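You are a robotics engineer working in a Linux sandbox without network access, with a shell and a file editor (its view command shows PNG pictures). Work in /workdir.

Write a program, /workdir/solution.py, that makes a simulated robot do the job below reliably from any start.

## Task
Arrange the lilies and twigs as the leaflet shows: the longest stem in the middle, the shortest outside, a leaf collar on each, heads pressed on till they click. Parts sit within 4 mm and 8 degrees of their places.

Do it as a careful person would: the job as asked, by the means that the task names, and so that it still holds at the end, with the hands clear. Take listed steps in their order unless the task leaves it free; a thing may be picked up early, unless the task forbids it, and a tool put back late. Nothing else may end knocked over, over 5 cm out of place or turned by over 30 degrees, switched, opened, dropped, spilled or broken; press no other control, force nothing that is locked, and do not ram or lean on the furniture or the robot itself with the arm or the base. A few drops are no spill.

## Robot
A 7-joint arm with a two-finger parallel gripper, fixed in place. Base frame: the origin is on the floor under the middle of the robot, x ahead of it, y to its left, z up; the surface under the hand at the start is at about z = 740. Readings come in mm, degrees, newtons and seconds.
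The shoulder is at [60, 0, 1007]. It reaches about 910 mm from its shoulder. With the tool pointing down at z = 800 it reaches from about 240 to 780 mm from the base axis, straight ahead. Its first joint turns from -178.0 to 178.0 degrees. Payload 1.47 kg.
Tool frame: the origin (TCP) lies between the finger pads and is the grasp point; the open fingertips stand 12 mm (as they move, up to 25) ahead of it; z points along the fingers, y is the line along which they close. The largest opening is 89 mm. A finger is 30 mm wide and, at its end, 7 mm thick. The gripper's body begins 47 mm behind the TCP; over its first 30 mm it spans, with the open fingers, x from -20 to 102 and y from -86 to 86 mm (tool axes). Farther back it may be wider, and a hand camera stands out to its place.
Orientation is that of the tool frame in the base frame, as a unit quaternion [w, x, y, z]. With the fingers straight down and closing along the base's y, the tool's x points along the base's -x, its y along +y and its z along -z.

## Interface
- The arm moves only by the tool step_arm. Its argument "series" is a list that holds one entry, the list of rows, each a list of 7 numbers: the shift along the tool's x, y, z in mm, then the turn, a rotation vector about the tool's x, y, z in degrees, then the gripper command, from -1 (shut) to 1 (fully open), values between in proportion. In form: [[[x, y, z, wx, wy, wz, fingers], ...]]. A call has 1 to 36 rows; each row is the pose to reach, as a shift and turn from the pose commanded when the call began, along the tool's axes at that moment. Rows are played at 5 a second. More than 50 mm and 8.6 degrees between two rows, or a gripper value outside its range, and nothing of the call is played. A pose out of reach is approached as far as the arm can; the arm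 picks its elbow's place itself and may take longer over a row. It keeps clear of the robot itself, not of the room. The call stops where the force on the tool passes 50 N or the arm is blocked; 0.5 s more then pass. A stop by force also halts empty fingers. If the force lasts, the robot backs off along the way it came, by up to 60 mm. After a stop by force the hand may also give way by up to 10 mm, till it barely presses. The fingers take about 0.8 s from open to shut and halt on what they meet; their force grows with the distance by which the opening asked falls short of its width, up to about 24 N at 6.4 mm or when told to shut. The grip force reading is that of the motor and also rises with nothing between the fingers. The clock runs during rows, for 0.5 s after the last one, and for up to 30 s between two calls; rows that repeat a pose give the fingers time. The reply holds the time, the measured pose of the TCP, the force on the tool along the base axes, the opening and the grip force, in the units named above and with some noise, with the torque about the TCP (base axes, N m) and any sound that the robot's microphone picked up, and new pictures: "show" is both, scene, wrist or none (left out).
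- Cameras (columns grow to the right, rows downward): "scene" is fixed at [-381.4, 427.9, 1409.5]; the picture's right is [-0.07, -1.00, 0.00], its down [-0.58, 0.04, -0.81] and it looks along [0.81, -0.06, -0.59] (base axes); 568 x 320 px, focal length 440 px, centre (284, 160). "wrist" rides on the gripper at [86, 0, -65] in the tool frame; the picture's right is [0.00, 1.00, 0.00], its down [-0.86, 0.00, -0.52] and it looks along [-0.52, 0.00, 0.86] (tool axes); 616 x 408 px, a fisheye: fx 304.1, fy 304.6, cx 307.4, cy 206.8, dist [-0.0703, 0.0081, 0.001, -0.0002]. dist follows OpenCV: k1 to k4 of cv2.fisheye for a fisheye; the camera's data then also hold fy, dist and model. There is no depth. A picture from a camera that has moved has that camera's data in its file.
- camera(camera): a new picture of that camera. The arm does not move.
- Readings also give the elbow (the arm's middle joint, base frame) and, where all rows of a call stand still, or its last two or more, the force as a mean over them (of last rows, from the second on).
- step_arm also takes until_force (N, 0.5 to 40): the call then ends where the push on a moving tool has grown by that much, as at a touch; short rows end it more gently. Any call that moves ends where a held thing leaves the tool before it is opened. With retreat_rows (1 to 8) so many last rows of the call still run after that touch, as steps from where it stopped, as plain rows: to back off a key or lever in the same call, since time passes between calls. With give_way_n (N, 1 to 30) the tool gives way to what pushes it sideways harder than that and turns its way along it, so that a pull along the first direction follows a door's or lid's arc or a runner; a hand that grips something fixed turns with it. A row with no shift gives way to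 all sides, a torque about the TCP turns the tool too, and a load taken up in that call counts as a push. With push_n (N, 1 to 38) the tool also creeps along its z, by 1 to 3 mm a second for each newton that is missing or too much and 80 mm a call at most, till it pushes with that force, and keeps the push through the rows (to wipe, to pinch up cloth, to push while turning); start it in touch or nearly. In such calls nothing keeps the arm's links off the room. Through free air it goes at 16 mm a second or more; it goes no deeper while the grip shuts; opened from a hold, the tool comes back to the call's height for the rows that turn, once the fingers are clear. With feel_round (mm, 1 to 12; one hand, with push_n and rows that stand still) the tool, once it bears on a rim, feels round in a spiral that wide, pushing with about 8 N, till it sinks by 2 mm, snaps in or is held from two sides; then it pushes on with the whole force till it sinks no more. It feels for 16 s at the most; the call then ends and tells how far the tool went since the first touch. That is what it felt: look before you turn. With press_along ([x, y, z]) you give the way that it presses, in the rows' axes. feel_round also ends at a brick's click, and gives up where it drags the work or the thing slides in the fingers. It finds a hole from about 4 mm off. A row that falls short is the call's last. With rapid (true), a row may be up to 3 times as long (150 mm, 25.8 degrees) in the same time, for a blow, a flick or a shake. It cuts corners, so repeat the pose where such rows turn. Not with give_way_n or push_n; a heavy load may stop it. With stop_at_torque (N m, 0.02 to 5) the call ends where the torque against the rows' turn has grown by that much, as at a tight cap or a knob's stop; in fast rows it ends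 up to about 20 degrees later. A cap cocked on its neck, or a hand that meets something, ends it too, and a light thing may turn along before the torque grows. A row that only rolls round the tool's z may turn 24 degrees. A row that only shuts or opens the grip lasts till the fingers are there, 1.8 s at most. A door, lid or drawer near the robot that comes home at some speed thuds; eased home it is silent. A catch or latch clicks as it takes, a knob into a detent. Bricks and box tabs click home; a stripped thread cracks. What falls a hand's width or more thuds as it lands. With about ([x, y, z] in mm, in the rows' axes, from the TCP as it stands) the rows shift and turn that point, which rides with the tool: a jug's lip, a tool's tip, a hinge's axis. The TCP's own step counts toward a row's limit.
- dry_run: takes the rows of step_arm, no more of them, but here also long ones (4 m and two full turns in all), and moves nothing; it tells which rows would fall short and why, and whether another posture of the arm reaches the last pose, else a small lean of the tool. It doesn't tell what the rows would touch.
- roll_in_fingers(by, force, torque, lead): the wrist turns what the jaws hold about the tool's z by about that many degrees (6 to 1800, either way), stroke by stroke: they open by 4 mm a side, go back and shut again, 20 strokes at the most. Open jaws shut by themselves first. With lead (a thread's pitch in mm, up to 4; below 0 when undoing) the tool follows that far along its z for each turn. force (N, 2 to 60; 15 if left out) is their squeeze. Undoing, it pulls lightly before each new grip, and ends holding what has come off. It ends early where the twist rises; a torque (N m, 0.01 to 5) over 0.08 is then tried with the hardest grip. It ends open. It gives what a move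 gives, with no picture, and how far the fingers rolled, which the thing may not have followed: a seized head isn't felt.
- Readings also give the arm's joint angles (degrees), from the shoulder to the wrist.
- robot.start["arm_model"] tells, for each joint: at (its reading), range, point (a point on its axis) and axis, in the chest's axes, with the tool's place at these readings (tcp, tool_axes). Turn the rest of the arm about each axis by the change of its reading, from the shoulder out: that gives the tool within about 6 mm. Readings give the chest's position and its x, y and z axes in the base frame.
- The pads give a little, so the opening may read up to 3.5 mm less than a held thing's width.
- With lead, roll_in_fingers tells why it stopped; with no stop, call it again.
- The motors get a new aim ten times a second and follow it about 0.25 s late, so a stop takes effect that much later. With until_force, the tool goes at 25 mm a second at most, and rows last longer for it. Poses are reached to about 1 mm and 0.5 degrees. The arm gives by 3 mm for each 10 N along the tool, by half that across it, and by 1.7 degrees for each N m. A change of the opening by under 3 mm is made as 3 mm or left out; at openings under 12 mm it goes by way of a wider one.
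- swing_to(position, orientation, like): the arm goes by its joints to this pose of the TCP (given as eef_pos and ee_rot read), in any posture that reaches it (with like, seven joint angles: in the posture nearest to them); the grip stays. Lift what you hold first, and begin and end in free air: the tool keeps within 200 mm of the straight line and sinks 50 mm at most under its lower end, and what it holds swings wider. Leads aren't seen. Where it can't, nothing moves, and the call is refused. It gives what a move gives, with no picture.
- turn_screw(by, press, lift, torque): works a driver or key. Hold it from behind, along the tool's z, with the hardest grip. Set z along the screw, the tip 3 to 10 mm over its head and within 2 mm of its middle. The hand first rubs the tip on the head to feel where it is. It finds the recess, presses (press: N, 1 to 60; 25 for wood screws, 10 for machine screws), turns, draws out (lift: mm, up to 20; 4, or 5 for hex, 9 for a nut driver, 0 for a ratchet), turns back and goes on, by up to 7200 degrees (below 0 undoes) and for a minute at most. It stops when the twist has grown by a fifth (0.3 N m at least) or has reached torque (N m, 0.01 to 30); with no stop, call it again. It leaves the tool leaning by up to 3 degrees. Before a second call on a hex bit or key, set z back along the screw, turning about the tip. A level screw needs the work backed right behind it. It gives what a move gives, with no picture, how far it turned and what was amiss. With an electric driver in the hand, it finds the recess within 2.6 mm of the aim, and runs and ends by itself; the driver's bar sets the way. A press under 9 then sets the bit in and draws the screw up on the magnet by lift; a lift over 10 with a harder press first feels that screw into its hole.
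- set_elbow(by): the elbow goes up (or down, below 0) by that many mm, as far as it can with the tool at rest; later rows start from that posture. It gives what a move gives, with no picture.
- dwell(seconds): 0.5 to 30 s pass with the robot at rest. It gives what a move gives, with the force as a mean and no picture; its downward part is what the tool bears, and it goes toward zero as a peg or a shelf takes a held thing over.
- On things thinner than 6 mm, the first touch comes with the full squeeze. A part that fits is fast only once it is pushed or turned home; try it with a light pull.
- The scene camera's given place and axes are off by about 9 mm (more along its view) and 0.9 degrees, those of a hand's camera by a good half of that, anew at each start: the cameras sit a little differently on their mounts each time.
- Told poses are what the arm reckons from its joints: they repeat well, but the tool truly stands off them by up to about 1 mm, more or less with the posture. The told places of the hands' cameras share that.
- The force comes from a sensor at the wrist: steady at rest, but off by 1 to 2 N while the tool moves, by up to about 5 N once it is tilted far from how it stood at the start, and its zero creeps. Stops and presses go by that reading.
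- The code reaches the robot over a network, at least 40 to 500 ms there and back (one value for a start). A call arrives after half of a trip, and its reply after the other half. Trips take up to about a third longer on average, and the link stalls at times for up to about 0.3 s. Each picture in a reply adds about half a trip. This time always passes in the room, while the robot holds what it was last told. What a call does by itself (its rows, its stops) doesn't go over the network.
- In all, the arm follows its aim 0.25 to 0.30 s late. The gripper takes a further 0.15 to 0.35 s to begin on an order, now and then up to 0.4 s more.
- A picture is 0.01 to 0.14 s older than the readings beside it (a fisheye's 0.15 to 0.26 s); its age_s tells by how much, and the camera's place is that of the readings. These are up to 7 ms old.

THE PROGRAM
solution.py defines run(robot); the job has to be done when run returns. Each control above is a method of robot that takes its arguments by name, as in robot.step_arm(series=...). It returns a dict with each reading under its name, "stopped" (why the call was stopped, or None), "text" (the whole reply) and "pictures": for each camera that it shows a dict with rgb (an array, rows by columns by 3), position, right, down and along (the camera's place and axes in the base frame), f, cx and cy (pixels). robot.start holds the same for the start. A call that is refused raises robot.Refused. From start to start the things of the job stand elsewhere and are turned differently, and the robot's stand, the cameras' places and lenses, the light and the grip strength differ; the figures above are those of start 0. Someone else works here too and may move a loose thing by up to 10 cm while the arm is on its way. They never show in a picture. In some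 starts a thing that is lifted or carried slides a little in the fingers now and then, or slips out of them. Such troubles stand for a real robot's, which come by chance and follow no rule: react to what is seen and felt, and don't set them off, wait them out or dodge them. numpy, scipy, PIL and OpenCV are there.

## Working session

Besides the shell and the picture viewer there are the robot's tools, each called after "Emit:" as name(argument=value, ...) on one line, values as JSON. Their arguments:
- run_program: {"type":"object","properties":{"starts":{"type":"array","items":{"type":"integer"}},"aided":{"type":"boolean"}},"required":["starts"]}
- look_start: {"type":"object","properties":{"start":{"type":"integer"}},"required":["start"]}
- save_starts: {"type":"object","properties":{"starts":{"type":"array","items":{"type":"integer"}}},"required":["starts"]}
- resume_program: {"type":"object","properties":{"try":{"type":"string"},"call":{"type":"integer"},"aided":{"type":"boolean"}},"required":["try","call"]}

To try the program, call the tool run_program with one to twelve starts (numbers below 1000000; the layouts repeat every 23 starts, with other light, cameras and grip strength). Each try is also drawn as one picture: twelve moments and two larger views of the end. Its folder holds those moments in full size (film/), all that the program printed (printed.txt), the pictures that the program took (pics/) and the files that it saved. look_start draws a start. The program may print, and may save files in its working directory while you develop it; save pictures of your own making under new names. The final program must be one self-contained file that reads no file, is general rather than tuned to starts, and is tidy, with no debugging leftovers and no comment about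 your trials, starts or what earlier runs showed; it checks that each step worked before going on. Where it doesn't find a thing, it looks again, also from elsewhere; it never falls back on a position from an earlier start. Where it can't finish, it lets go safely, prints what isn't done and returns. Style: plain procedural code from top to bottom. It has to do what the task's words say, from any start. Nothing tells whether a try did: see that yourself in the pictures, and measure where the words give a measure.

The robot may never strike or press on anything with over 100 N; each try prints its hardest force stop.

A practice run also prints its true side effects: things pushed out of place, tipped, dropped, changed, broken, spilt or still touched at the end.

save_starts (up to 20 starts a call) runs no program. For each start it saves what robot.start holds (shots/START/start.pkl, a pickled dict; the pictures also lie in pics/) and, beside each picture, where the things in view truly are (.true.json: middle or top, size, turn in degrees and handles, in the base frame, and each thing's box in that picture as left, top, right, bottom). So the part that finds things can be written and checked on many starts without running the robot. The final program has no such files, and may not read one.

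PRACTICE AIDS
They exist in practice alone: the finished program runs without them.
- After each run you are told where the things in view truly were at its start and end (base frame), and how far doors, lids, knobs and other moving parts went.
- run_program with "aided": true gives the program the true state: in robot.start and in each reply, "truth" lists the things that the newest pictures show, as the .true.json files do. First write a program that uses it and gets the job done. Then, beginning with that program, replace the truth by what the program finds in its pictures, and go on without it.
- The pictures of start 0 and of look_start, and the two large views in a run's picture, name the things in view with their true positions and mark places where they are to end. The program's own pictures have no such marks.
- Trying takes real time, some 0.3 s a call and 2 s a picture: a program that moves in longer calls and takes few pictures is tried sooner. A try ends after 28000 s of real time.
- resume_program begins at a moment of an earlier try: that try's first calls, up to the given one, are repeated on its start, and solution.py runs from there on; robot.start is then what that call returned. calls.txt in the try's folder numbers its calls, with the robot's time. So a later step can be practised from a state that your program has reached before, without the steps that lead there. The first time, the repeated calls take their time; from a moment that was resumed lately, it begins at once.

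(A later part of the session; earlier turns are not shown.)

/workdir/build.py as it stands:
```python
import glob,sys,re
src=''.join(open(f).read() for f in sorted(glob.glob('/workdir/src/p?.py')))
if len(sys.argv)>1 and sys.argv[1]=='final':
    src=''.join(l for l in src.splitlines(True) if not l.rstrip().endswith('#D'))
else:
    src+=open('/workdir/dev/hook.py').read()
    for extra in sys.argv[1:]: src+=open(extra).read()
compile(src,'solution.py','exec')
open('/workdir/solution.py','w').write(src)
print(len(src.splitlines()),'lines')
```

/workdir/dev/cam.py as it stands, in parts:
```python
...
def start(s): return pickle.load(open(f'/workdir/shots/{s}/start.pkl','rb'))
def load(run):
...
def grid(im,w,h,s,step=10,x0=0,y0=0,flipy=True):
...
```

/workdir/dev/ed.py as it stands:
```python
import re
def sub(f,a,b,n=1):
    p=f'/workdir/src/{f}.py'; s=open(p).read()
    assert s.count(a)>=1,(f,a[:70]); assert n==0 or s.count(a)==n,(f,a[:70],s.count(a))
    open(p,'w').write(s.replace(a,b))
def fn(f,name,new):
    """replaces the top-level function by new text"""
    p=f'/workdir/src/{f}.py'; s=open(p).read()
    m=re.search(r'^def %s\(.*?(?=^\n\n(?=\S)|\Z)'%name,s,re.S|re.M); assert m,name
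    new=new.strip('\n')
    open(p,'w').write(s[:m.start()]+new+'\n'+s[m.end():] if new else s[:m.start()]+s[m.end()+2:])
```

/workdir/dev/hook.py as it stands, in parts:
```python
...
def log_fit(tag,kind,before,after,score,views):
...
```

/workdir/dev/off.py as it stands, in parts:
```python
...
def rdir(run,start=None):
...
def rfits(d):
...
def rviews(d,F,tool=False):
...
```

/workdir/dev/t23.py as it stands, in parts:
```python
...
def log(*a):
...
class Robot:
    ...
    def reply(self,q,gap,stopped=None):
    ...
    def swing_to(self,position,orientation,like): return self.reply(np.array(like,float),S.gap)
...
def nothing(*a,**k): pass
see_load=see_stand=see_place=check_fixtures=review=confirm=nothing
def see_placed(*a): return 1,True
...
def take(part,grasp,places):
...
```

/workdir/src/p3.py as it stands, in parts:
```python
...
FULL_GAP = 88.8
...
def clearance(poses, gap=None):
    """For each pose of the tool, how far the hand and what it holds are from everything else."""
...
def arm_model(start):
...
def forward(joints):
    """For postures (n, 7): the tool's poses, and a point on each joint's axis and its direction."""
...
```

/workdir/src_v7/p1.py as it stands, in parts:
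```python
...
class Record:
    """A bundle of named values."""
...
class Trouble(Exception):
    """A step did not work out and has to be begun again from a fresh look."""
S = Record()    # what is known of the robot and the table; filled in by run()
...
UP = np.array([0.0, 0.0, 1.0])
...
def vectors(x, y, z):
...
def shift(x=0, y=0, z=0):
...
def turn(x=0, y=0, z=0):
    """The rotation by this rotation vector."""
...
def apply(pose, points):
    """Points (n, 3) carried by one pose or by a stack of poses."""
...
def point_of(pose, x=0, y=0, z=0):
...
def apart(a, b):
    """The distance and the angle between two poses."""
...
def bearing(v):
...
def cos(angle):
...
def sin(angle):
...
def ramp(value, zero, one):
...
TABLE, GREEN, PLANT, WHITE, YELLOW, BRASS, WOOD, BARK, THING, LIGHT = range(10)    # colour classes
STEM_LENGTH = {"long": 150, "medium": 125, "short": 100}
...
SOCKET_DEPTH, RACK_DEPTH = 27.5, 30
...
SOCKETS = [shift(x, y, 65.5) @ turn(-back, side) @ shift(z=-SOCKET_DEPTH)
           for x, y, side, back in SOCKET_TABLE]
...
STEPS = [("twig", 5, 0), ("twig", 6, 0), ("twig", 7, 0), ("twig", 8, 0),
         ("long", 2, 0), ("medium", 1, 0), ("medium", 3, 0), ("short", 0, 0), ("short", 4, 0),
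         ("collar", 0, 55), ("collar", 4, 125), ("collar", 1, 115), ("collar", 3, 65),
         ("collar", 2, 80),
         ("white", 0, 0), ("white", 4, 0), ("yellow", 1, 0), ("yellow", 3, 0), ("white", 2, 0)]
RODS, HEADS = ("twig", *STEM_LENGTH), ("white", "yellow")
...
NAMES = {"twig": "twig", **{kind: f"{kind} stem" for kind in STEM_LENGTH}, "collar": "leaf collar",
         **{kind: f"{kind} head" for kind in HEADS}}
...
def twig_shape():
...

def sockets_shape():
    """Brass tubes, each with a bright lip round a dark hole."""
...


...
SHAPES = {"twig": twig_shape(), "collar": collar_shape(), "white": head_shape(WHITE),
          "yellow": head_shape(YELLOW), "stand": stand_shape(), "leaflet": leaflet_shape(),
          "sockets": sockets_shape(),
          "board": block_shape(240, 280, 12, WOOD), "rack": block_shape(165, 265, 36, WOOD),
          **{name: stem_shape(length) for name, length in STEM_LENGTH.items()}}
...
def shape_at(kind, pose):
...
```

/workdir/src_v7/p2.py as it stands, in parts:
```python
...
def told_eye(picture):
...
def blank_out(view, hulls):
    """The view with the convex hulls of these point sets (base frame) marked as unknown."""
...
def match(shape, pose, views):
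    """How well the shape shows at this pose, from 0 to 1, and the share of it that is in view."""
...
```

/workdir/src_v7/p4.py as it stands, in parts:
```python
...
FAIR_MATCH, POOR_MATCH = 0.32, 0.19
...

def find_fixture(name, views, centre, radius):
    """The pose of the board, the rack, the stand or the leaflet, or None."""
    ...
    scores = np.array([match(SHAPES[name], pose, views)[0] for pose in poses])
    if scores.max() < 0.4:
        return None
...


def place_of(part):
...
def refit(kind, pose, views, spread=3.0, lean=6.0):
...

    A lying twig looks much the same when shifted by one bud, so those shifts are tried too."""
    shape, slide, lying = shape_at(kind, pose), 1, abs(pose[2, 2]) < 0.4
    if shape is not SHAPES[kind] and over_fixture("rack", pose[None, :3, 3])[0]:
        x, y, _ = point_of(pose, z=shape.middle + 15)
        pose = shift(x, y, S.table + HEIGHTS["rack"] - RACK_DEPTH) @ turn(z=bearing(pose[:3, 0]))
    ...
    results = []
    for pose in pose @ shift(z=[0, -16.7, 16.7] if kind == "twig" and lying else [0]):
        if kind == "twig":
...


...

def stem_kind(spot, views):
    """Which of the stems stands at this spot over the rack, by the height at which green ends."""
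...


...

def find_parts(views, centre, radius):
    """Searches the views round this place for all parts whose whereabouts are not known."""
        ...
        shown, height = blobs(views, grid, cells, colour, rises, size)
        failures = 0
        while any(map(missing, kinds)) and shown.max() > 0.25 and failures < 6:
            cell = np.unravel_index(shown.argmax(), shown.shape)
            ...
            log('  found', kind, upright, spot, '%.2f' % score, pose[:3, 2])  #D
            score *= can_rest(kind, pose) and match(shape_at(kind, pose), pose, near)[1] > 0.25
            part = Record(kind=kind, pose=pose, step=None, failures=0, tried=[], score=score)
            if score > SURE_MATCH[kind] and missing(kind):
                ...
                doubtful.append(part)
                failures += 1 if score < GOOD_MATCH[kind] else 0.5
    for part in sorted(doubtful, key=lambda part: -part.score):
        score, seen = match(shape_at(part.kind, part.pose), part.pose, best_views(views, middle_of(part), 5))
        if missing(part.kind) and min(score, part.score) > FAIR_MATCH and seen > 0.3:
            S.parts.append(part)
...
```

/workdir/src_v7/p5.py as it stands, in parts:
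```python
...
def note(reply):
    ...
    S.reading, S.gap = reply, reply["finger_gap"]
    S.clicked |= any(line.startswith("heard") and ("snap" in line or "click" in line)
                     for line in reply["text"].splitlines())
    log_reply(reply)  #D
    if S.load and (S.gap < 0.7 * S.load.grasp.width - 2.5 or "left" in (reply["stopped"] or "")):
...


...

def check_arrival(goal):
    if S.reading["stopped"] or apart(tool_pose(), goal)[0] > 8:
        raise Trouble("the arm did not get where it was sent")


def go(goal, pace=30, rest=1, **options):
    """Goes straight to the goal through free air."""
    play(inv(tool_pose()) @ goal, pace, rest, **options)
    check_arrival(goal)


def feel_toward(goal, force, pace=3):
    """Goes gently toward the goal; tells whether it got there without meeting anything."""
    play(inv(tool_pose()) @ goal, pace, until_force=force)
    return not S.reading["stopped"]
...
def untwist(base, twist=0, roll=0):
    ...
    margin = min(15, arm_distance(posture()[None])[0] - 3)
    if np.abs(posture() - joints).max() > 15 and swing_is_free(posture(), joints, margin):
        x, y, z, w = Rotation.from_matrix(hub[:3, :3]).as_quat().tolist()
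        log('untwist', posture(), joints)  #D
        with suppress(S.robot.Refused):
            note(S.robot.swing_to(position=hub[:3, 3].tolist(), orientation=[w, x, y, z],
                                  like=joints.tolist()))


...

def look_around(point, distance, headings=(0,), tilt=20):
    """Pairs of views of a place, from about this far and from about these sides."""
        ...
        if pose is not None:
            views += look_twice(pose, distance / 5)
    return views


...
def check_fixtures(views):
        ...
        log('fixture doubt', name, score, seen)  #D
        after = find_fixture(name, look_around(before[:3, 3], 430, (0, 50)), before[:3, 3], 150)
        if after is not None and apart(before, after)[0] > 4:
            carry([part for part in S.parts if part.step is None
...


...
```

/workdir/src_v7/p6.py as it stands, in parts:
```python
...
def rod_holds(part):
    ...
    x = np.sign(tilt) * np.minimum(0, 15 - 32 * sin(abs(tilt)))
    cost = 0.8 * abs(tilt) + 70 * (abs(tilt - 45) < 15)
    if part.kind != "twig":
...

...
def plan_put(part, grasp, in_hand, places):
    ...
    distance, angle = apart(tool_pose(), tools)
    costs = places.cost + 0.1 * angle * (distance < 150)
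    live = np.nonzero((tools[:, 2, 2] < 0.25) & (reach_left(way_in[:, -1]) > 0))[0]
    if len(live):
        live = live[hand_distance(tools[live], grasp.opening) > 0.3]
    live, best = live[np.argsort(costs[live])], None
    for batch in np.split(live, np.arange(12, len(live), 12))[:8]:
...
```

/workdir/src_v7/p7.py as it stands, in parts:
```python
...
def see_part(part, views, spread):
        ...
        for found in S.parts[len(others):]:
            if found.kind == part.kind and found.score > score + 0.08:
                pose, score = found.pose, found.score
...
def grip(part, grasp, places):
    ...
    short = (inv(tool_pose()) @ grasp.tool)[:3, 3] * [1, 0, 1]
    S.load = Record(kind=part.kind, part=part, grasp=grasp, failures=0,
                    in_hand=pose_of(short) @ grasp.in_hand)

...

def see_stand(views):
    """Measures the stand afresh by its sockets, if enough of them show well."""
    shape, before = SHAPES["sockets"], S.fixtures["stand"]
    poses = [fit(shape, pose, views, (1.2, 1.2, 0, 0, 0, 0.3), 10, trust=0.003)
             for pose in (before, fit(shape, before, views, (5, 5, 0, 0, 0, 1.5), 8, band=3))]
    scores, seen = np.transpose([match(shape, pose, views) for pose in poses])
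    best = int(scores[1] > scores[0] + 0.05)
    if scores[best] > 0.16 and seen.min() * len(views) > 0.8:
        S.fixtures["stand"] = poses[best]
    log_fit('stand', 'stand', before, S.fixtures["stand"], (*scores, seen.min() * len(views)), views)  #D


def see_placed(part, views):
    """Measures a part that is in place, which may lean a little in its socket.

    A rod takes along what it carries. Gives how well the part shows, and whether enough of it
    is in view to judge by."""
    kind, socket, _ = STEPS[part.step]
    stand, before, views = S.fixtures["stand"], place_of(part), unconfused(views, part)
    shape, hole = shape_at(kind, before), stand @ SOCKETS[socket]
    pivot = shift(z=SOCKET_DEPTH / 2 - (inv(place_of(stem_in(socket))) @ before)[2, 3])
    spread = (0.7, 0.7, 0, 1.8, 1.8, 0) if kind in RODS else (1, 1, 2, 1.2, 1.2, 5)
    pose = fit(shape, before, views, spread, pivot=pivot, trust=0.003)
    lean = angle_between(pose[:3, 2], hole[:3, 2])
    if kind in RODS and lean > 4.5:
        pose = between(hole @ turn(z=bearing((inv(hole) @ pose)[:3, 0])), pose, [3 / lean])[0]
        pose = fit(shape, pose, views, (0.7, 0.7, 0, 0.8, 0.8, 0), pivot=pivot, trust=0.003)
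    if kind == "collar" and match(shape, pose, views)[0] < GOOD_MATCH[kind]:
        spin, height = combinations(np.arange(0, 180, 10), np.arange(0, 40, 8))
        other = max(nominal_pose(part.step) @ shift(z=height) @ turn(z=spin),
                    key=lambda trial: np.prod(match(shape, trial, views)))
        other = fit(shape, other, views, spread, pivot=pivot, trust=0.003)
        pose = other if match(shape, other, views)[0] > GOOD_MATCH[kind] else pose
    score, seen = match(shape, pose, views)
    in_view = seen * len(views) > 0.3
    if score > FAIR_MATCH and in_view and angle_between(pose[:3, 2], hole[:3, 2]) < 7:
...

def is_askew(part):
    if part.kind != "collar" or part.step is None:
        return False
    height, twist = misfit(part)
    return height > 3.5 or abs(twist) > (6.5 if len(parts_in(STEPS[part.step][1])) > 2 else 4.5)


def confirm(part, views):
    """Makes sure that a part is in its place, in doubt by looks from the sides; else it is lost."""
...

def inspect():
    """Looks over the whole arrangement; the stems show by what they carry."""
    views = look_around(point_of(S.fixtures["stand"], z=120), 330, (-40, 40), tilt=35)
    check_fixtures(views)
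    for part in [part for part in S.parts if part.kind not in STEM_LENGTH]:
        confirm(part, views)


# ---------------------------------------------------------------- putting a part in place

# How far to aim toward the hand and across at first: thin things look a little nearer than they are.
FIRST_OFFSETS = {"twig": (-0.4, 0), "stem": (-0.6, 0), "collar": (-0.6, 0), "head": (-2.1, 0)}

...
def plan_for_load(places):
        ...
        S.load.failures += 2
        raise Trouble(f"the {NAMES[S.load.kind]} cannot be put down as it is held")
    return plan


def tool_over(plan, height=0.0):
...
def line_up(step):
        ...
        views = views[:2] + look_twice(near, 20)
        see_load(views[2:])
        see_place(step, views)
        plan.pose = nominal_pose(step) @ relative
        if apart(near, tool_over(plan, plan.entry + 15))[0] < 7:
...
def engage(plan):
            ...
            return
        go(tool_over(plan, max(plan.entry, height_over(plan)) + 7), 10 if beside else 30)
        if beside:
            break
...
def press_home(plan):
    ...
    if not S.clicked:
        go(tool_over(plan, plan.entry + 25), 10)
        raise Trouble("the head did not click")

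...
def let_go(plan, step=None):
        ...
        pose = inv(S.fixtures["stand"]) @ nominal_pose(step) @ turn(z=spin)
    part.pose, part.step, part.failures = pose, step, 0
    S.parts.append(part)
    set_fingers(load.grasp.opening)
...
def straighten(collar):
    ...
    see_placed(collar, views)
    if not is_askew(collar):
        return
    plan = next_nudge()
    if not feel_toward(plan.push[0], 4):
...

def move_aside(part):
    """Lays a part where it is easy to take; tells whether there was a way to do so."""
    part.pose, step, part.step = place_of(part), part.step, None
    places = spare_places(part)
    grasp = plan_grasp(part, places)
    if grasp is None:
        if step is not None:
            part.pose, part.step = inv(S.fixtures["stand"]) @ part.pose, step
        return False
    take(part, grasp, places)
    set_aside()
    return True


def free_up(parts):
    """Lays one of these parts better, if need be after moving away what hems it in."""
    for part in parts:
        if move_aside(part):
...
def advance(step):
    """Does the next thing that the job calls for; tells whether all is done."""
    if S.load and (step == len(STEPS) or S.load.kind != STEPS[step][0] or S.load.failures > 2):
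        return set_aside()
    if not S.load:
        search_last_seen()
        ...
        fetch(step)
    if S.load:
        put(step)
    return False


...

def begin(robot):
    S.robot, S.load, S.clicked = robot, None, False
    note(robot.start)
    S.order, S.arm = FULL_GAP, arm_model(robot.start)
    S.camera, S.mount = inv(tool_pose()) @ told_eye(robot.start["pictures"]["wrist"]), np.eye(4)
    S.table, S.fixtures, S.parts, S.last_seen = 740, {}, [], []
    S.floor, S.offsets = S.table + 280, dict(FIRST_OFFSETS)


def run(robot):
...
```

```bash
cd /workdir && cp -r src src_v8 && cat > /tmp/e1.py <<'EOF'
exec(open('/workdir/dev/ed.py').read())
# ---- p1: single socket and bud shapes
fn('p1','sockets_shape','''
def sockets_shape(sockets):
    """Brass tubes, each with a bright lip round a dark hole."""
    angle = np.arange(0, 360, 30 if len(sockets) > 1 else 20)
    ring = vectors(cos(angle), sin(angle), 0)
    lip, out = np.vstack([7 * ring, 4 * ring]) + SOCKET_DEPTH * UP, np.vstack([ring, -ring])
    return Record(tubes=[(socket, 8, 6.3, 23, 6.3, BRASS, ()) for socket in sockets],
                  rims=[(apply(socket, lip), out, LIGHT) for socket in sockets], middle=0, band=1.4)
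''')
sub('p1','''          "sockets": sockets_shape(),
''','''          "sockets": sockets_shape(SOCKETS), "socket": sockets_shape([np.eye(4)]),
          "buds": Record(**{**vars(twig_shape()), "tubes": []}),
''')
# ---- p4
sub('p4','def find_fixture(name, views, centre, radius):','def find_fixture(name, views, centre, radius, needed=0.4):')
sub('p4','    if scores.max() < 0.4:','    if scores.max() < needed:')
sub('p4','''    shape, slide, lying = shape_at(kind, pose), 1, abs(pose[2, 2]) < 0.4
''','''    shape, slide, lying = shape_at(kind, pose), 1, abs(pose[2, 2]) < 0.4
    buds = (2 if spread > 1.5 else 1) * (kind == "twig" and lying)
''')
sub('p4','''    for pose in pose @ shift(z=[0, -16.7, 16.7] if kind == "twig" and lying else [0]):''',
'''    for pose in pose @ shift(z=16.7 * np.arange(-buds, buds + 1)):''')
sub('p4','''when shifted by one bud, so''','''when shifted by a bud or two, so''')
sub('p4','''def stem_kind(spot, views):''','''def credit(kind, pose, views):
    """The most that a match at this pose may count: nothing if the part could not lie like this
    or is mostly out of view, and little for a lying twig that shows no buds."""
    shape = shape_at(kind, pose)
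    if not can_rest(kind, pose) or match(shape, pose, views)[1] < 0.25:
        return 0
    score, seen = match(SHAPES["buds"], pose, views) if shape is SHAPES["twig"] else (1, 1)
    return 1.5 * score * (seen > 0.3)


def stem_kind(spot, views):''')
sub('p4','''def find_parts(views, centre, radius):''','''def streaks(shown):
    """What of a map lies on straight lines."""
    along, across = [apply(turn(z=np.arange(0, 180, 12))[:, None], level_grid((0, 0), 8, 1, 0))[..., k]
                     for k in (0, 1)]
    kernels = ramp(abs(across), 1, 0) * (abs(along) < 8)
    return np.max([cv2.filter2D(shown, -1, kernel / kernel.sum()) for kernel in kernels], 0)


def find_parts(views, centre, radius):''')
sub('p4','''        failures = 0
        while any(map(missing, kinds)) and shown.max() > 0.25 and failures < 6:''','''        lying_rod, failures = kinds[0] in RODS and not upright, 0
        if lying_rod:
            shown = np.minimum(shown, 1.3 * streaks(shown))
        while any(map(missing, kinds)) and shown.max() > 0.25 and failures < 6 + 3 * lying_rod:''')
sub('p4','''            score *= can_rest(kind, pose) and match(shape_at(kind, pose), pose, near)[1] > 0.25
''','''            score = min(score, credit(kind, pose, near))
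''')
sub('p4','''                failures += 1 if score < GOOD_MATCH[kind] else 0.5
''','''                failures += 1 if score < GOOD_MATCH[kind] else 0.5
                if lying_rod and score < POOR_MATCH:
                    shown[cKDTree(hull_points(kind, pose)[:, :2]).query(grid[..., :2])[0] < 5] = 0
''')
# ---- p5
sub('p5','''    S.clicked |= any(line.startswith("heard") and ("snap" in line or "click" in line)
                     for line in reply["text"].splitlines())
''','''    heard = " ".join(line for line in reply["text"].splitlines() if line.startswith("heard"))
    S.clicked |= "snap" in heard or "click" in heard
    S.alarmed |= "thud" in heard
''')
fn('p5','check_arrival','''
def check_arrival(goal):
    if S.reading["stopped"] or apart(tool_pose(), goal)[0] > 8:
        S.alarmed |= "force" in (S.reading["stopped"] or "")
        raise Trouble("the arm did not get where it was sent")
''')
fn('p5','go','''
def go(goal, pace=30, rest=1, **options):
    """Goes straight to the goal through free air; gently where that leads close by something."""
    here = tool_pose()
    if apart(here, goal)[0] > 3 and clearance(line(here, goal)).min() < 18:
        options["until_force"] = 10
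    play(inv(here) @ goal, pace, rest, **options)
    check_arrival(goal)
''')
sub('p5','''    if np.abs(posture() - joints).max() > 15 and swing_is_free(posture(), joints, margin):
        x, y, z, w = Rotation.from_matrix(hub[:3, :3]).as_quat().tolist()
        log('untwist', posture(), joints)  #D
        with suppress(S.robot.Refused):
            note(S.robot.swing_to(position=hub[:3, 3].tolist(), orientation=[w, x, y, z],
                                  like=joints.tolist()))
''','''    change = np.abs(posture() - joints).max()
    if change > 15 and swing_is_free(posture(), joints, margin):
        log('untwist', posture(), joints)  #D
        stages = np.linspace(posture(), joints, int(change / 45) + 2)[1:]
        with suppress(S.robot.Refused):
            for stage, tool in zip(stages, forward(stages)[0]):
                x, y, z, w = Rotation.from_matrix(tool[:3, :3]).as_quat().tolist()
                note(S.robot.swing_to(position=tool[:3, 3].tolist(), orientation=[w, x, y, z],
                                      like=stage.tolist()))
                log('  stage', posture() - stage, S.reading['stopped'])  #D
''')
sub('p5','''def look_around(point, distance, headings=(0,), tilt=20):''','''def without_load(views):
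    """The views with the part in the fingers marked as unknown."""
    if not S.load:
        return views
    return [blank_out(view, [piece for piece, _ in pieces_of(S.load.kind, view.tool @ S.load.in_hand)])
            for view in views]


def look_around(point, distance, headings=(0,), tilt=20):''')
sub('p5','''            views += look_twice(pose, distance / 5)
    return views
''','''            views += look_twice(pose, distance / 5)
    return without_load(views)
''')
sub('p5','''        after = find_fixture(name, look_around(before[:3, 3], 430, (0, 50)), before[:3, 3], 150)
''','''        around = look_around(before[:3, 3], 430, (0, 50))
        needed = max(0.2, match(SHAPES[name], before, around)[0] + 0.1)
        after = find_fixture(name, around, before[:3, 3], 150, needed)
''')
# ---- p6
sub('p6','70 * (abs(tilt - 45) < 15)','70 * ramp(abs(tilt - 45), 30, 12)')
sub('p6','''    costs = places.cost + 0.1 * angle * (distance < 150)
''','''    costs = places.cost + 0.1 * angle * (distance < 150)
    for failed in S.failed_hovers:
        distance, angle = apart(failed, way_in[:, -1])
        costs = costs + 25 * ((distance < 40) & (angle < 25))
''')
# ---- p7
sub('p7','''            if found.kind == part.kind and found.score > score + 0.08:''',
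'''            near = norm(middle_of(found) - middle_of(part)) < 45
            if found.kind == part.kind and near and found.score > score + 0.08:''')
fn('p7','see_stand','''
def see_stand(views):
    """Measures the stand afresh by its sockets, if enough of them show well.

    It is sought near its known place first, and farther off if it does not show there."""
    shape, before, needed = SHAPES["sockets"], S.fixtures["stand"], 0.115
    if match(shape, before, views)[1] * len(views) < 0.8:
        return
    scores = []  #D
    for spread in (0, 5, 14):
        pose = before
        if spread > 5:
            pose = fit(SHAPES["stand"], pose, views, (spread, spread, 0, 0, 0, 4), 10)
        if spread:
            pose = fit(shape, pose, views, (5, 5, 0, 0, 0, 1.5), 8, band=3)
        pose = fit(shape, pose, views, (1.2, 1.2, 0, 0, 0, 0.3), 10, trust=0.003)
        score, seen = match(shape, pose, views)
        scores.append(score)  #D
        if score > needed + 0.003 * spread and seen * len(views) > 0.8:
            S.fixtures["stand"], needed = pose, score + 0.01
        if spread and needed > 0.16:
            break
    log_fit('stand', 'stand', before, S.fixtures["stand"], (*scores, seen * len(views)), views)  #D


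def see_socket(socket, views):
    """Shifts the stand so that it fits best at this empty socket."""
    shape, before = SHAPES["socket"], S.fixtures["stand"] @ SOCKETS[socket]
    pose = fit(shape, before, views, (2.5, 2.5, 0, 0, 0, 0), 6, band=2.2)
    pose = fit(shape, pose, views, (0.8, 0.8, 0, 0, 0, 0), 8)
    score, seen = match(shape, pose, views)
    if score > 0.2 and seen > 0.3:
        S.fixtures["stand"] = shift(*(pose - before)[:2, 3]) @ S.fixtures["stand"]
    log('  socket', socket, (pose - before)[:3, 3], '%.2f %.2f' % (score, seen))  #D
''')
fn('p7','is_askew','''
def is_askew(part):
    """Whether a collar in place needs turning; more is let pass once the head is on above it."""
    if part.kind != "collar" or part.step is None:
        return False
    height, twist = misfit(part)
    return height > 3.5 or abs(twist) > (6.5 if len(parts_in(STEPS[part.step][1])) > 2 else 4.5)
''')
fn('p7','inspect','''
def inspect():
    """Looks over the arrangement; a stem that carries something shows by that."""
    views = look_around(point_of(S.fixtures["stand"], z=120), 330, (-40, 40), tilt=35)
    check_fixtures(views)
    if S.alarmed:
        see_stand(views)
    for part in [part for part in S.parts if part.step is not None]:
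        if part.kind not in STEM_LENGTH or len(parts_in(STEPS[part.step][1])) == 1:
            confirm(part, views)
    S.alarmed = False
''')
fn('p7','see_place','''
def see_place(step, views, close=False):
    """Measures the socket or the stem that is to take the part in the fingers."""
    (kind, socket, _), views = STEPS[step], without_load(views)
    see_stand(views)
    if kind not in RODS:
        score, in_view = see_placed(stem_in(socket), views)
        if score < 0.26 and in_view:
            confirm(stem_in(socket), [])
            raise Trouble("the stem was hard to see")
    elif close:
        see_socket(socket, views)
''')
sub('p7','''        see_load(views[2:])
        see_place(step, views)
''','''        see_load(views[2:])
        see_place(step, views, close=True)
''')
sub('p7','''        raise Trouble(f"the {NAMES[S.load.kind]} cannot be put down as it is held")
    return plan
''','''        raise Trouble(f"the {NAMES[S.load.kind]} cannot be put down as it is held")
    S.load.hover = plan.hover
    return plan
''')
sub('p7','''grasp=grasp, failures=0,
''','''grasp=grasp, failures=0, hover=None,
''')
sub('p7','''    part.pose, part.step, part.failures = pose, step, 0
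''','''    part.pose, part.step, part.failures, S.failed_hovers = pose, step, 0, []
''')
sub('p7','''    if not is_askew(collar):
        return
    plan = next_nudge()''','''    if not is_askew(collar) and abs(misfit(collar)[1]) < 4.5:
        return
    plan = next_nudge()''')
fn('p7','move_aside','''
def move_aside(part):
    """Lays a part where it is easy to take; tells whether there was a way to do so."""
    step, in_place = part.step, part.pose
    part.pose, part.step = place_of(part), None
    try:
        places = spare_places(part)
        grasp = plan_grasp(part, places)
        if grasp is None:
            return False
        take(part, grasp, places)
    finally:
        if step is not None and part in S.parts:
            part.pose, part.step = in_place, step
    set_aside()
    return True
''')
sub('p7','''    """Does the next thing that the job calls for; tells whether all is done."""
''','''    """Does the next thing that the job calls for; tells whether all is done."""
    if S.alarmed:
        inspect()
''')
sub('p7','''            if S.load:
                S.load.failures += 1
    raise''','''            if S.load:
                S.load.failures += 1
                S.failed_hovers += [] if S.load.hover is None else [S.load.hover]
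    raise''')
fn('p7','begin','''
def begin(robot):
    S.robot, S.load, S.clicked, S.alarmed = robot, None, False, False
    note(robot.start)
    S.order, S.arm = FULL_GAP, arm_model(robot.start)
    S.camera, S.mount = inv(tool_pose()) @ told_eye(robot.start["pictures"]["wrist"]), np.eye(4)
    S.table, S.fixtures, S.parts, S.last_seen, S.failed_hovers = 740, {}, [], [], []
    S.floor, S.outline, S.offsets = S.table + 280, np.zeros((0, 2)), dict(FIRST_OFFSETS)
''')
EOF
python /tmp/e1.py && sed -i "s/^DEFAULTS=.*/DEFAULTS={'offsets':dict(FIRST_OFFSETS),'alarmed':False,'failed_hovers':[]}/" dev/hook.py && python build.py && python dev/lint.py | grep -v "unused local"; cat dev/rs.py; cat dev/t23.py
```

```text
2627 lines
unused ['DEFAULTS', 'log_grasps', 'run', 'stem_shape']
# rs.py run start call [python code to patch the state] -> dev/_resume.py
import sys,pickle,base64,glob
d=sorted(glob.glob(f'/workdir/runs/{int(sys.argv[1]):03d}_start{sys.argv[2]}'))[0]; call=int(sys.argv[3])
out=[]
with open(d+'/states.pkl','rb') as f:
    while True:
        try: out.append(pickle.load(f))
        except EOFError: break
st=[s for s in out if s['calls']==call][0]
open('/workdir/dev/_resume.py','w').write('''
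def run(robot):
    import base64
    st=_pk.loads(base64.b64decode(%r))
    for k,v in st.items(): setattr(S,k,_rich(v))
    for k,v in DEFAULTS.items():
        if not hasattr(S,k): setattr(S,k,v)
    S.robot=robot; S.calls-=1; S.pics=-1; note(robot.start)
    %s
    try: work()
    except Trouble as t: print('Giving up',t)
    let_go_safely(); report()
'''%(base64.b64encode(pickle.dumps(st)),sys.argv[4] if len(sys.argv)>4 else ''))
# kinematic simulation of the whole job with ideal perception:  t23.py LAYOUT[:seed] ...
exec(open('/workdir/dev/t6.py').read().split("if __name__")[0])
EV=[]; N=Record(calls=0,untwist=0,least=99)
def log(*a):
    if a[0]=='TROUBLE': EV.append('!%d %s%s'%(next_step(),a[1],a[2]))
    if a[0]=='untwist': N.untwist+=1
    if DEBUG: print(*a)
def log_reply(r): pass
def log_step(s): pass
def log_view(v): pass
class Robot:
    class Refused(Exception): pass
    def reply(self,q,gap,stopped=None):
        T=forward(q[None])[0][0]; x,y,z,w=Rotation.from_matrix(T[:3,:3]).as_quat(); N.calls+=1
        return {'ee_rot':[w,x,y,z],'eef_pos':T[:3,3],'joint angles':q,'finger_gap':gap,'stopped':stopped,'text':'heard: snap','t':N.calls,'force':[0,0,0],'pictures':{'wrist':None}}
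    def step_arm(self,series,**o):
        rows=np.array(series[0]); assert len(rows)<=36
        T=tool_pose(); q=posture(); steps=pose_of(rows[:,:3])@turn(*rows[:,3:6].T)
        d,a=apart(np.vstack([np.eye(4)[None],steps[:-1]]),steps)
        if d.max()>50 or a.max()>8.6: raise self.Refused('row too long %.0f %.1f'%(d.max(),a.max()))
        stopped=None
        if getattr(S,'touch',None) is not None and 'until_force' in o: steps=np.array([inv(T)@S.touch]); S.touch=None; stopped='force'
        for s in steps:
            (q,),(ok,)=solve((T@s)[None],q,10,margin=0)
        N.least=min(N.least,arm_distance(q[None])[0])
        gap=(rows[-1,6]+1)/2*FULL_GAP
        return self.reply(q,max(gap,S.width),stopped)
    def swing_to(self,position,orientation,like): return self.reply(np.array(like,float),S.gap)
def look(pose): go(pose,rest=2); return Record(tool=pose)
def see_part(part,views,spread):
    part.pose=pose_of(RNG.normal(0,0.25*spread,3)*[1,1,0.3])@part.pose
def nothing(*a,**k): pass
see_load=see_stand=see_place=check_fixtures=review=confirm=nothing
def see_placed(*a): return 1,True
def is_gone(*a): return False
_approach=approach
def approach(part,grasp,places):
    S.width=0; g=_approach(part,grasp,places); S.width=g.width; return g
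_engage=engage
def engage(plan):
    go(tool_over(plan,plan.entry+7)); S.touch=tool_over(plan); feel_toward(tool_over(plan,-2),4.5,2); S.clicked=True
_let_go=let_go
def let_go(plan,step=None):
    S.width=0; p=_let_go(plan,step)
    if step is None:
        p.pose=plan.pose; settle(p); EV.append('[%d aside %s]'%(next_step(),p.kind))
    elif p.kind in HEADS and abs(misfit(p)[1])>5: EV.append('%d spin %.0f'%(step,misfit(p)[1]))
    return p
_feel=feel_toward
def feel_toward(goal,force,pace=3):
    if force==4 and pace==2: goal=shift(z=14)@goal
    return _feel(goal,force,pace)
def settle(p):
    if p.kind in RODS:
        if p.pose[2,2]<.9: p.pose=settled(p.kind,p.pose)
        else: p.pose=pose_of([*p.pose[:2,3],746],p.pose[:3,:3])
        return
    if p.kind=='collar' and p.pose[2,2]>.9: p.pose=pose_of(p.pose[:3,3])@turn(z=bearing(p.pose[:3,0]))
    b=moved_balls(p.pose,SHAPES[p.kind].balls); h=(b[:,2]-b[:,3]-support_height(b[:,:3],-3)).min()
    p.pose=shift(z=-h-(1 if p.kind=='collar' and p.pose[2,2]>.9 else 0.5))@p.pose
def search_table(kind):
    EV.append('(search %d)'%len(ring_pictures(0.1))); S.parts+=LOST; LOST.clear()
LOST=[]
def lose(p): S.parts.remove(p); LOST.append(p)
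_take=take
def take(part,grasp,places):
    _take(part,grasp,places)
    if DROP and RNG.random()<DROP:
        S.load=None; S.width=0; k=part.kind
        for _ in range(200):
            xy=tool_pose()[:2,3]+RNG.normal(0,60,2); rests=resting_axes(k,False)
            if k=='collar': rests=turn(z=RNG.uniform(0,360))@turn(x=[0,88,88,180])
            if k in HEADS: rests=turn(z=RNG.uniform(0,360))@turn(y=[73.5])@turn(z=30)
            if k in RODS: rests=turn(z=RNG.uniform(0,360))@turn(y=[90])
            part.pose=pose_of([*xy,760])@rests[RNG.integers(len(rests))]@shift(z=-SHAPES[k].middle); part.step=None; settle(part)
            b=moved_balls(part.pose,SHAPES[k].balls)
            if depth_in(S.outline,b[:,:3]).min()>10 and norm(xy)<800 and spheres_distance(b[None,:,:3]+[0,0,2],b[:,3],obstacles())[0]>-1.5 and not over_fixture('stand',b[:,:3]).any(): break
        S.parts.append(part); EV.append('{%d drop %s r%.0f u%.1f}'%(next_step(),k,norm(xy),part.pose[2,2]))
        look_around(np.r_[xy,760],330); raise Trouble('')
if __name__=='__main__':
  for a in sys.argv[1:]:
    s,*m=a.split(':'); fake(int(s)); EV.clear(); LOST.clear(); t=time.time(); S.load=None; RNG=np.random.default_rng(int(s)+100*int(m[0]) if m else 0); DROP=0.15 if m else 0
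    S.robot=Robot(); S.width=0; S.order=FULL_GAP; S.clicked=False; S.last_seen=[]; S.offsets=dict(FIRST_OFFSETS); S.mount=np.eye(4); N.calls=N.untwist=0; N.least=99
    note(S.robot.reply(np.array(S.reading['joint angles'],float),88.8)); ok=True
    try:
        go(shift(z=110)@tool_pose()); ring_pictures(0); look_around(S.fixtures['stand'][:3,3],400,(70,)); work()
    except Trouble as e: ok=False; EV.append('GAVE UP %s'%e)
    print(a,'OK' if ok else 'FAIL',' '.join(e for e in EV if not e.endswith(' ')),'calls',N.calls,'U',N.untwist,'arm %.0f'%N.least,'t%.0f'%(time.time()-t),flush=True)
```

```bash
cd /workdir && cat > /tmp/e2.py <<'EOF'
exec(open('/workdir/dev/ed.py').read())
sub('p5','''        options["until_force"] = 10
''','''        options.setdefault("until_force", 10)
''')
sub('p7','''        go(tool_over(plan, max(plan.entry, height_over(plan)) + 7), 10 if beside else 30)
''','''        go(tool_over(plan, max(plan.entry, height_over(plan)) + 7), until_force=30)
''')
sub('p7','''        go(tool_over(plan, plan.entry + 25), 10)
''','''        go(tool_over(plan, plan.entry + 25), until_force=30)
''')
EOF
python /tmp/e2.py; cat dev/t26.py; cat > dev/t32.py <<'EOF'
# replays see_stand on logged views:  t32.py RUN START [from to]
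exec(open('/workdir/dev/st.py').read())
d=rdir(int(sys.argv[1]),int(sys.argv[2])); lo,hi=map(int,sys.argv[3:5]) if len(sys.argv)>3 else (0,9999)
def log_fit(tag,k,b,a,sc,v): global SC; SC=sc
E=[]
for F in rfits(d):
    if F['tag']!='stand' or not lo<=F['call']<=hi: continue
    T=[t for t in F['truth'] if 'stand' in t['name'] or 'holder' in t['name']]
    if not T: continue
    V=rviews(d,F); S.fixtures=dict(F['fixtures'],stand=F['before']); SC=()
    S.load=None
    if F['in_hand'] is not None:
        L=open(d+'/log.txt').read().split('\n'); i=[k for k,l in enumerate(L) if 'fit stand stand #%d '%F['call'] in l][0]
        kind=[l for l in L[:i] if l.startswith('=== step')][-1].split("'")[1]
        S.load=Record(kind=kind,in_hand=F['in_hand']); V=without_load(V)
    t0=time.time(); see_stand(V)
    def err(P): return np.r_[P[:2,3]-T[0]['centre'][:2],(bearing(P[:3,0])-T[0]['yaw']+90)%180-90]
    E.append([norm(err(P)[:2]) for P in (F['after'],S.fixtures['stand'])])
    if max(E[-1])>2.5: print(F['call'],'old',err(F['after']),'new',err(S.fixtures['stand']),np.array(SC),'%.1fs'%(time.time()-t0),flush=True)
print(len(E),np.mean(E,0),np.max(E,0))
EOF
(OMP_NUM_THREADS=1 python dev/t32.py 29 54 > /tmp/a.txt 2>&1 &) ; OMP_NUM_THREADS=1 python dev/t32.py 29 55 | tail -30; sleep 5; tail -40 /tmp/a.txt
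```

```text
# true vs believed stand over a run
exec(open('/workdir/dev/st.py').read())
d=rdir(int(sys.argv[1]),int(sys.argv[2])); last=None
for F in rfits(d):
    t=[t for t in F['truth'] or [] if 'stand' in t['name']]
    if not t: continue
    t=t[0]; B=F['fixtures']['stand']; e=B[:2,3]-t['centre'][:2]
    key=(tuple(t['centre']),t['yaw'])
    if key!=last or norm(e)>2.0 and F['tag']=='stand': print(F['call'],F['tag'],t['centre'],t['yaw'],'bel err',e,'%.1f'%bearing(B[:3,0]),np.round(F['score'],2))
    last=key
269 old [1.06 2.25 0.26] new [-1.06 -3.61 -0.56] [0.14 0.18 4.  ] 1.0s
312 old [1.06 2.25 0.26] new [-1.56 -3.29 -0.45] [0.15 0.19 2.  ] 0.5s
315 old [1.06 2.25 0.26] new [-1.38 -3.02 -0.34] [0.15 0.19 3.93] 1.0s
361 old [1.06 2.25 0.26] new [-1.39 -3.07 -0.32] [0.15 0.19 4.  ] 1.1s
485 old [-0.75  2.59  0.18] new [-0.75  2.59  0.18] [0.21 0.21 1.85] 0.5s
488 old [-0.59  2.57  0.25] new [-0.59  2.57  0.25] [0.21 0.21 3.62] 1.0s
494 old [-0.96  2.92  0.31] new [-0.96  2.92  0.31] [0.2  0.2  1.84] 0.5s
521 old [-2.61 -1.14  0.14] new [-2.61 -1.14  0.14] [0.18 0.18 1.76] 0.5s
63 [1.27 1.22] [3.08 3.76]
804 old [-8.14 17.19  1.57] new [ 0.93 -1.47 -0.69] [0.04 0.05 0.18 1.76] 0.8s
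811 old [-8.14 17.19  1.57] new [ 0.88 -1.7  -0.69] [0.04 0.04 0.19 3.4 ] 2.0s
64 [1.9  1.36] [19.02  2.31]
```

```bash
cd /workdir && sed -i 's/S.clicked=False; S.last_seen=\[\]/S.clicked=False; S.alarmed=False; S.failed_hovers=[]; S.last_seen=[]/' dev/t23.py && python build.py && (OMP_NUM_THREADS=1 timeout 560 python dev/t23.py 14 > /tmp/a.txt 2>&1 &) ; cd /workdir; OMP_NUM_THREADS=1 timeout 560 python dev/t23.py 8; sleep 20; cat /tmp/a.txt
```

```text
2627 lines
8 OK [13 aside collar] [13 aside collar] calls 553 U 2 arm 14 t215
14 OK  calls 520 U 2 arm 2 t182
```

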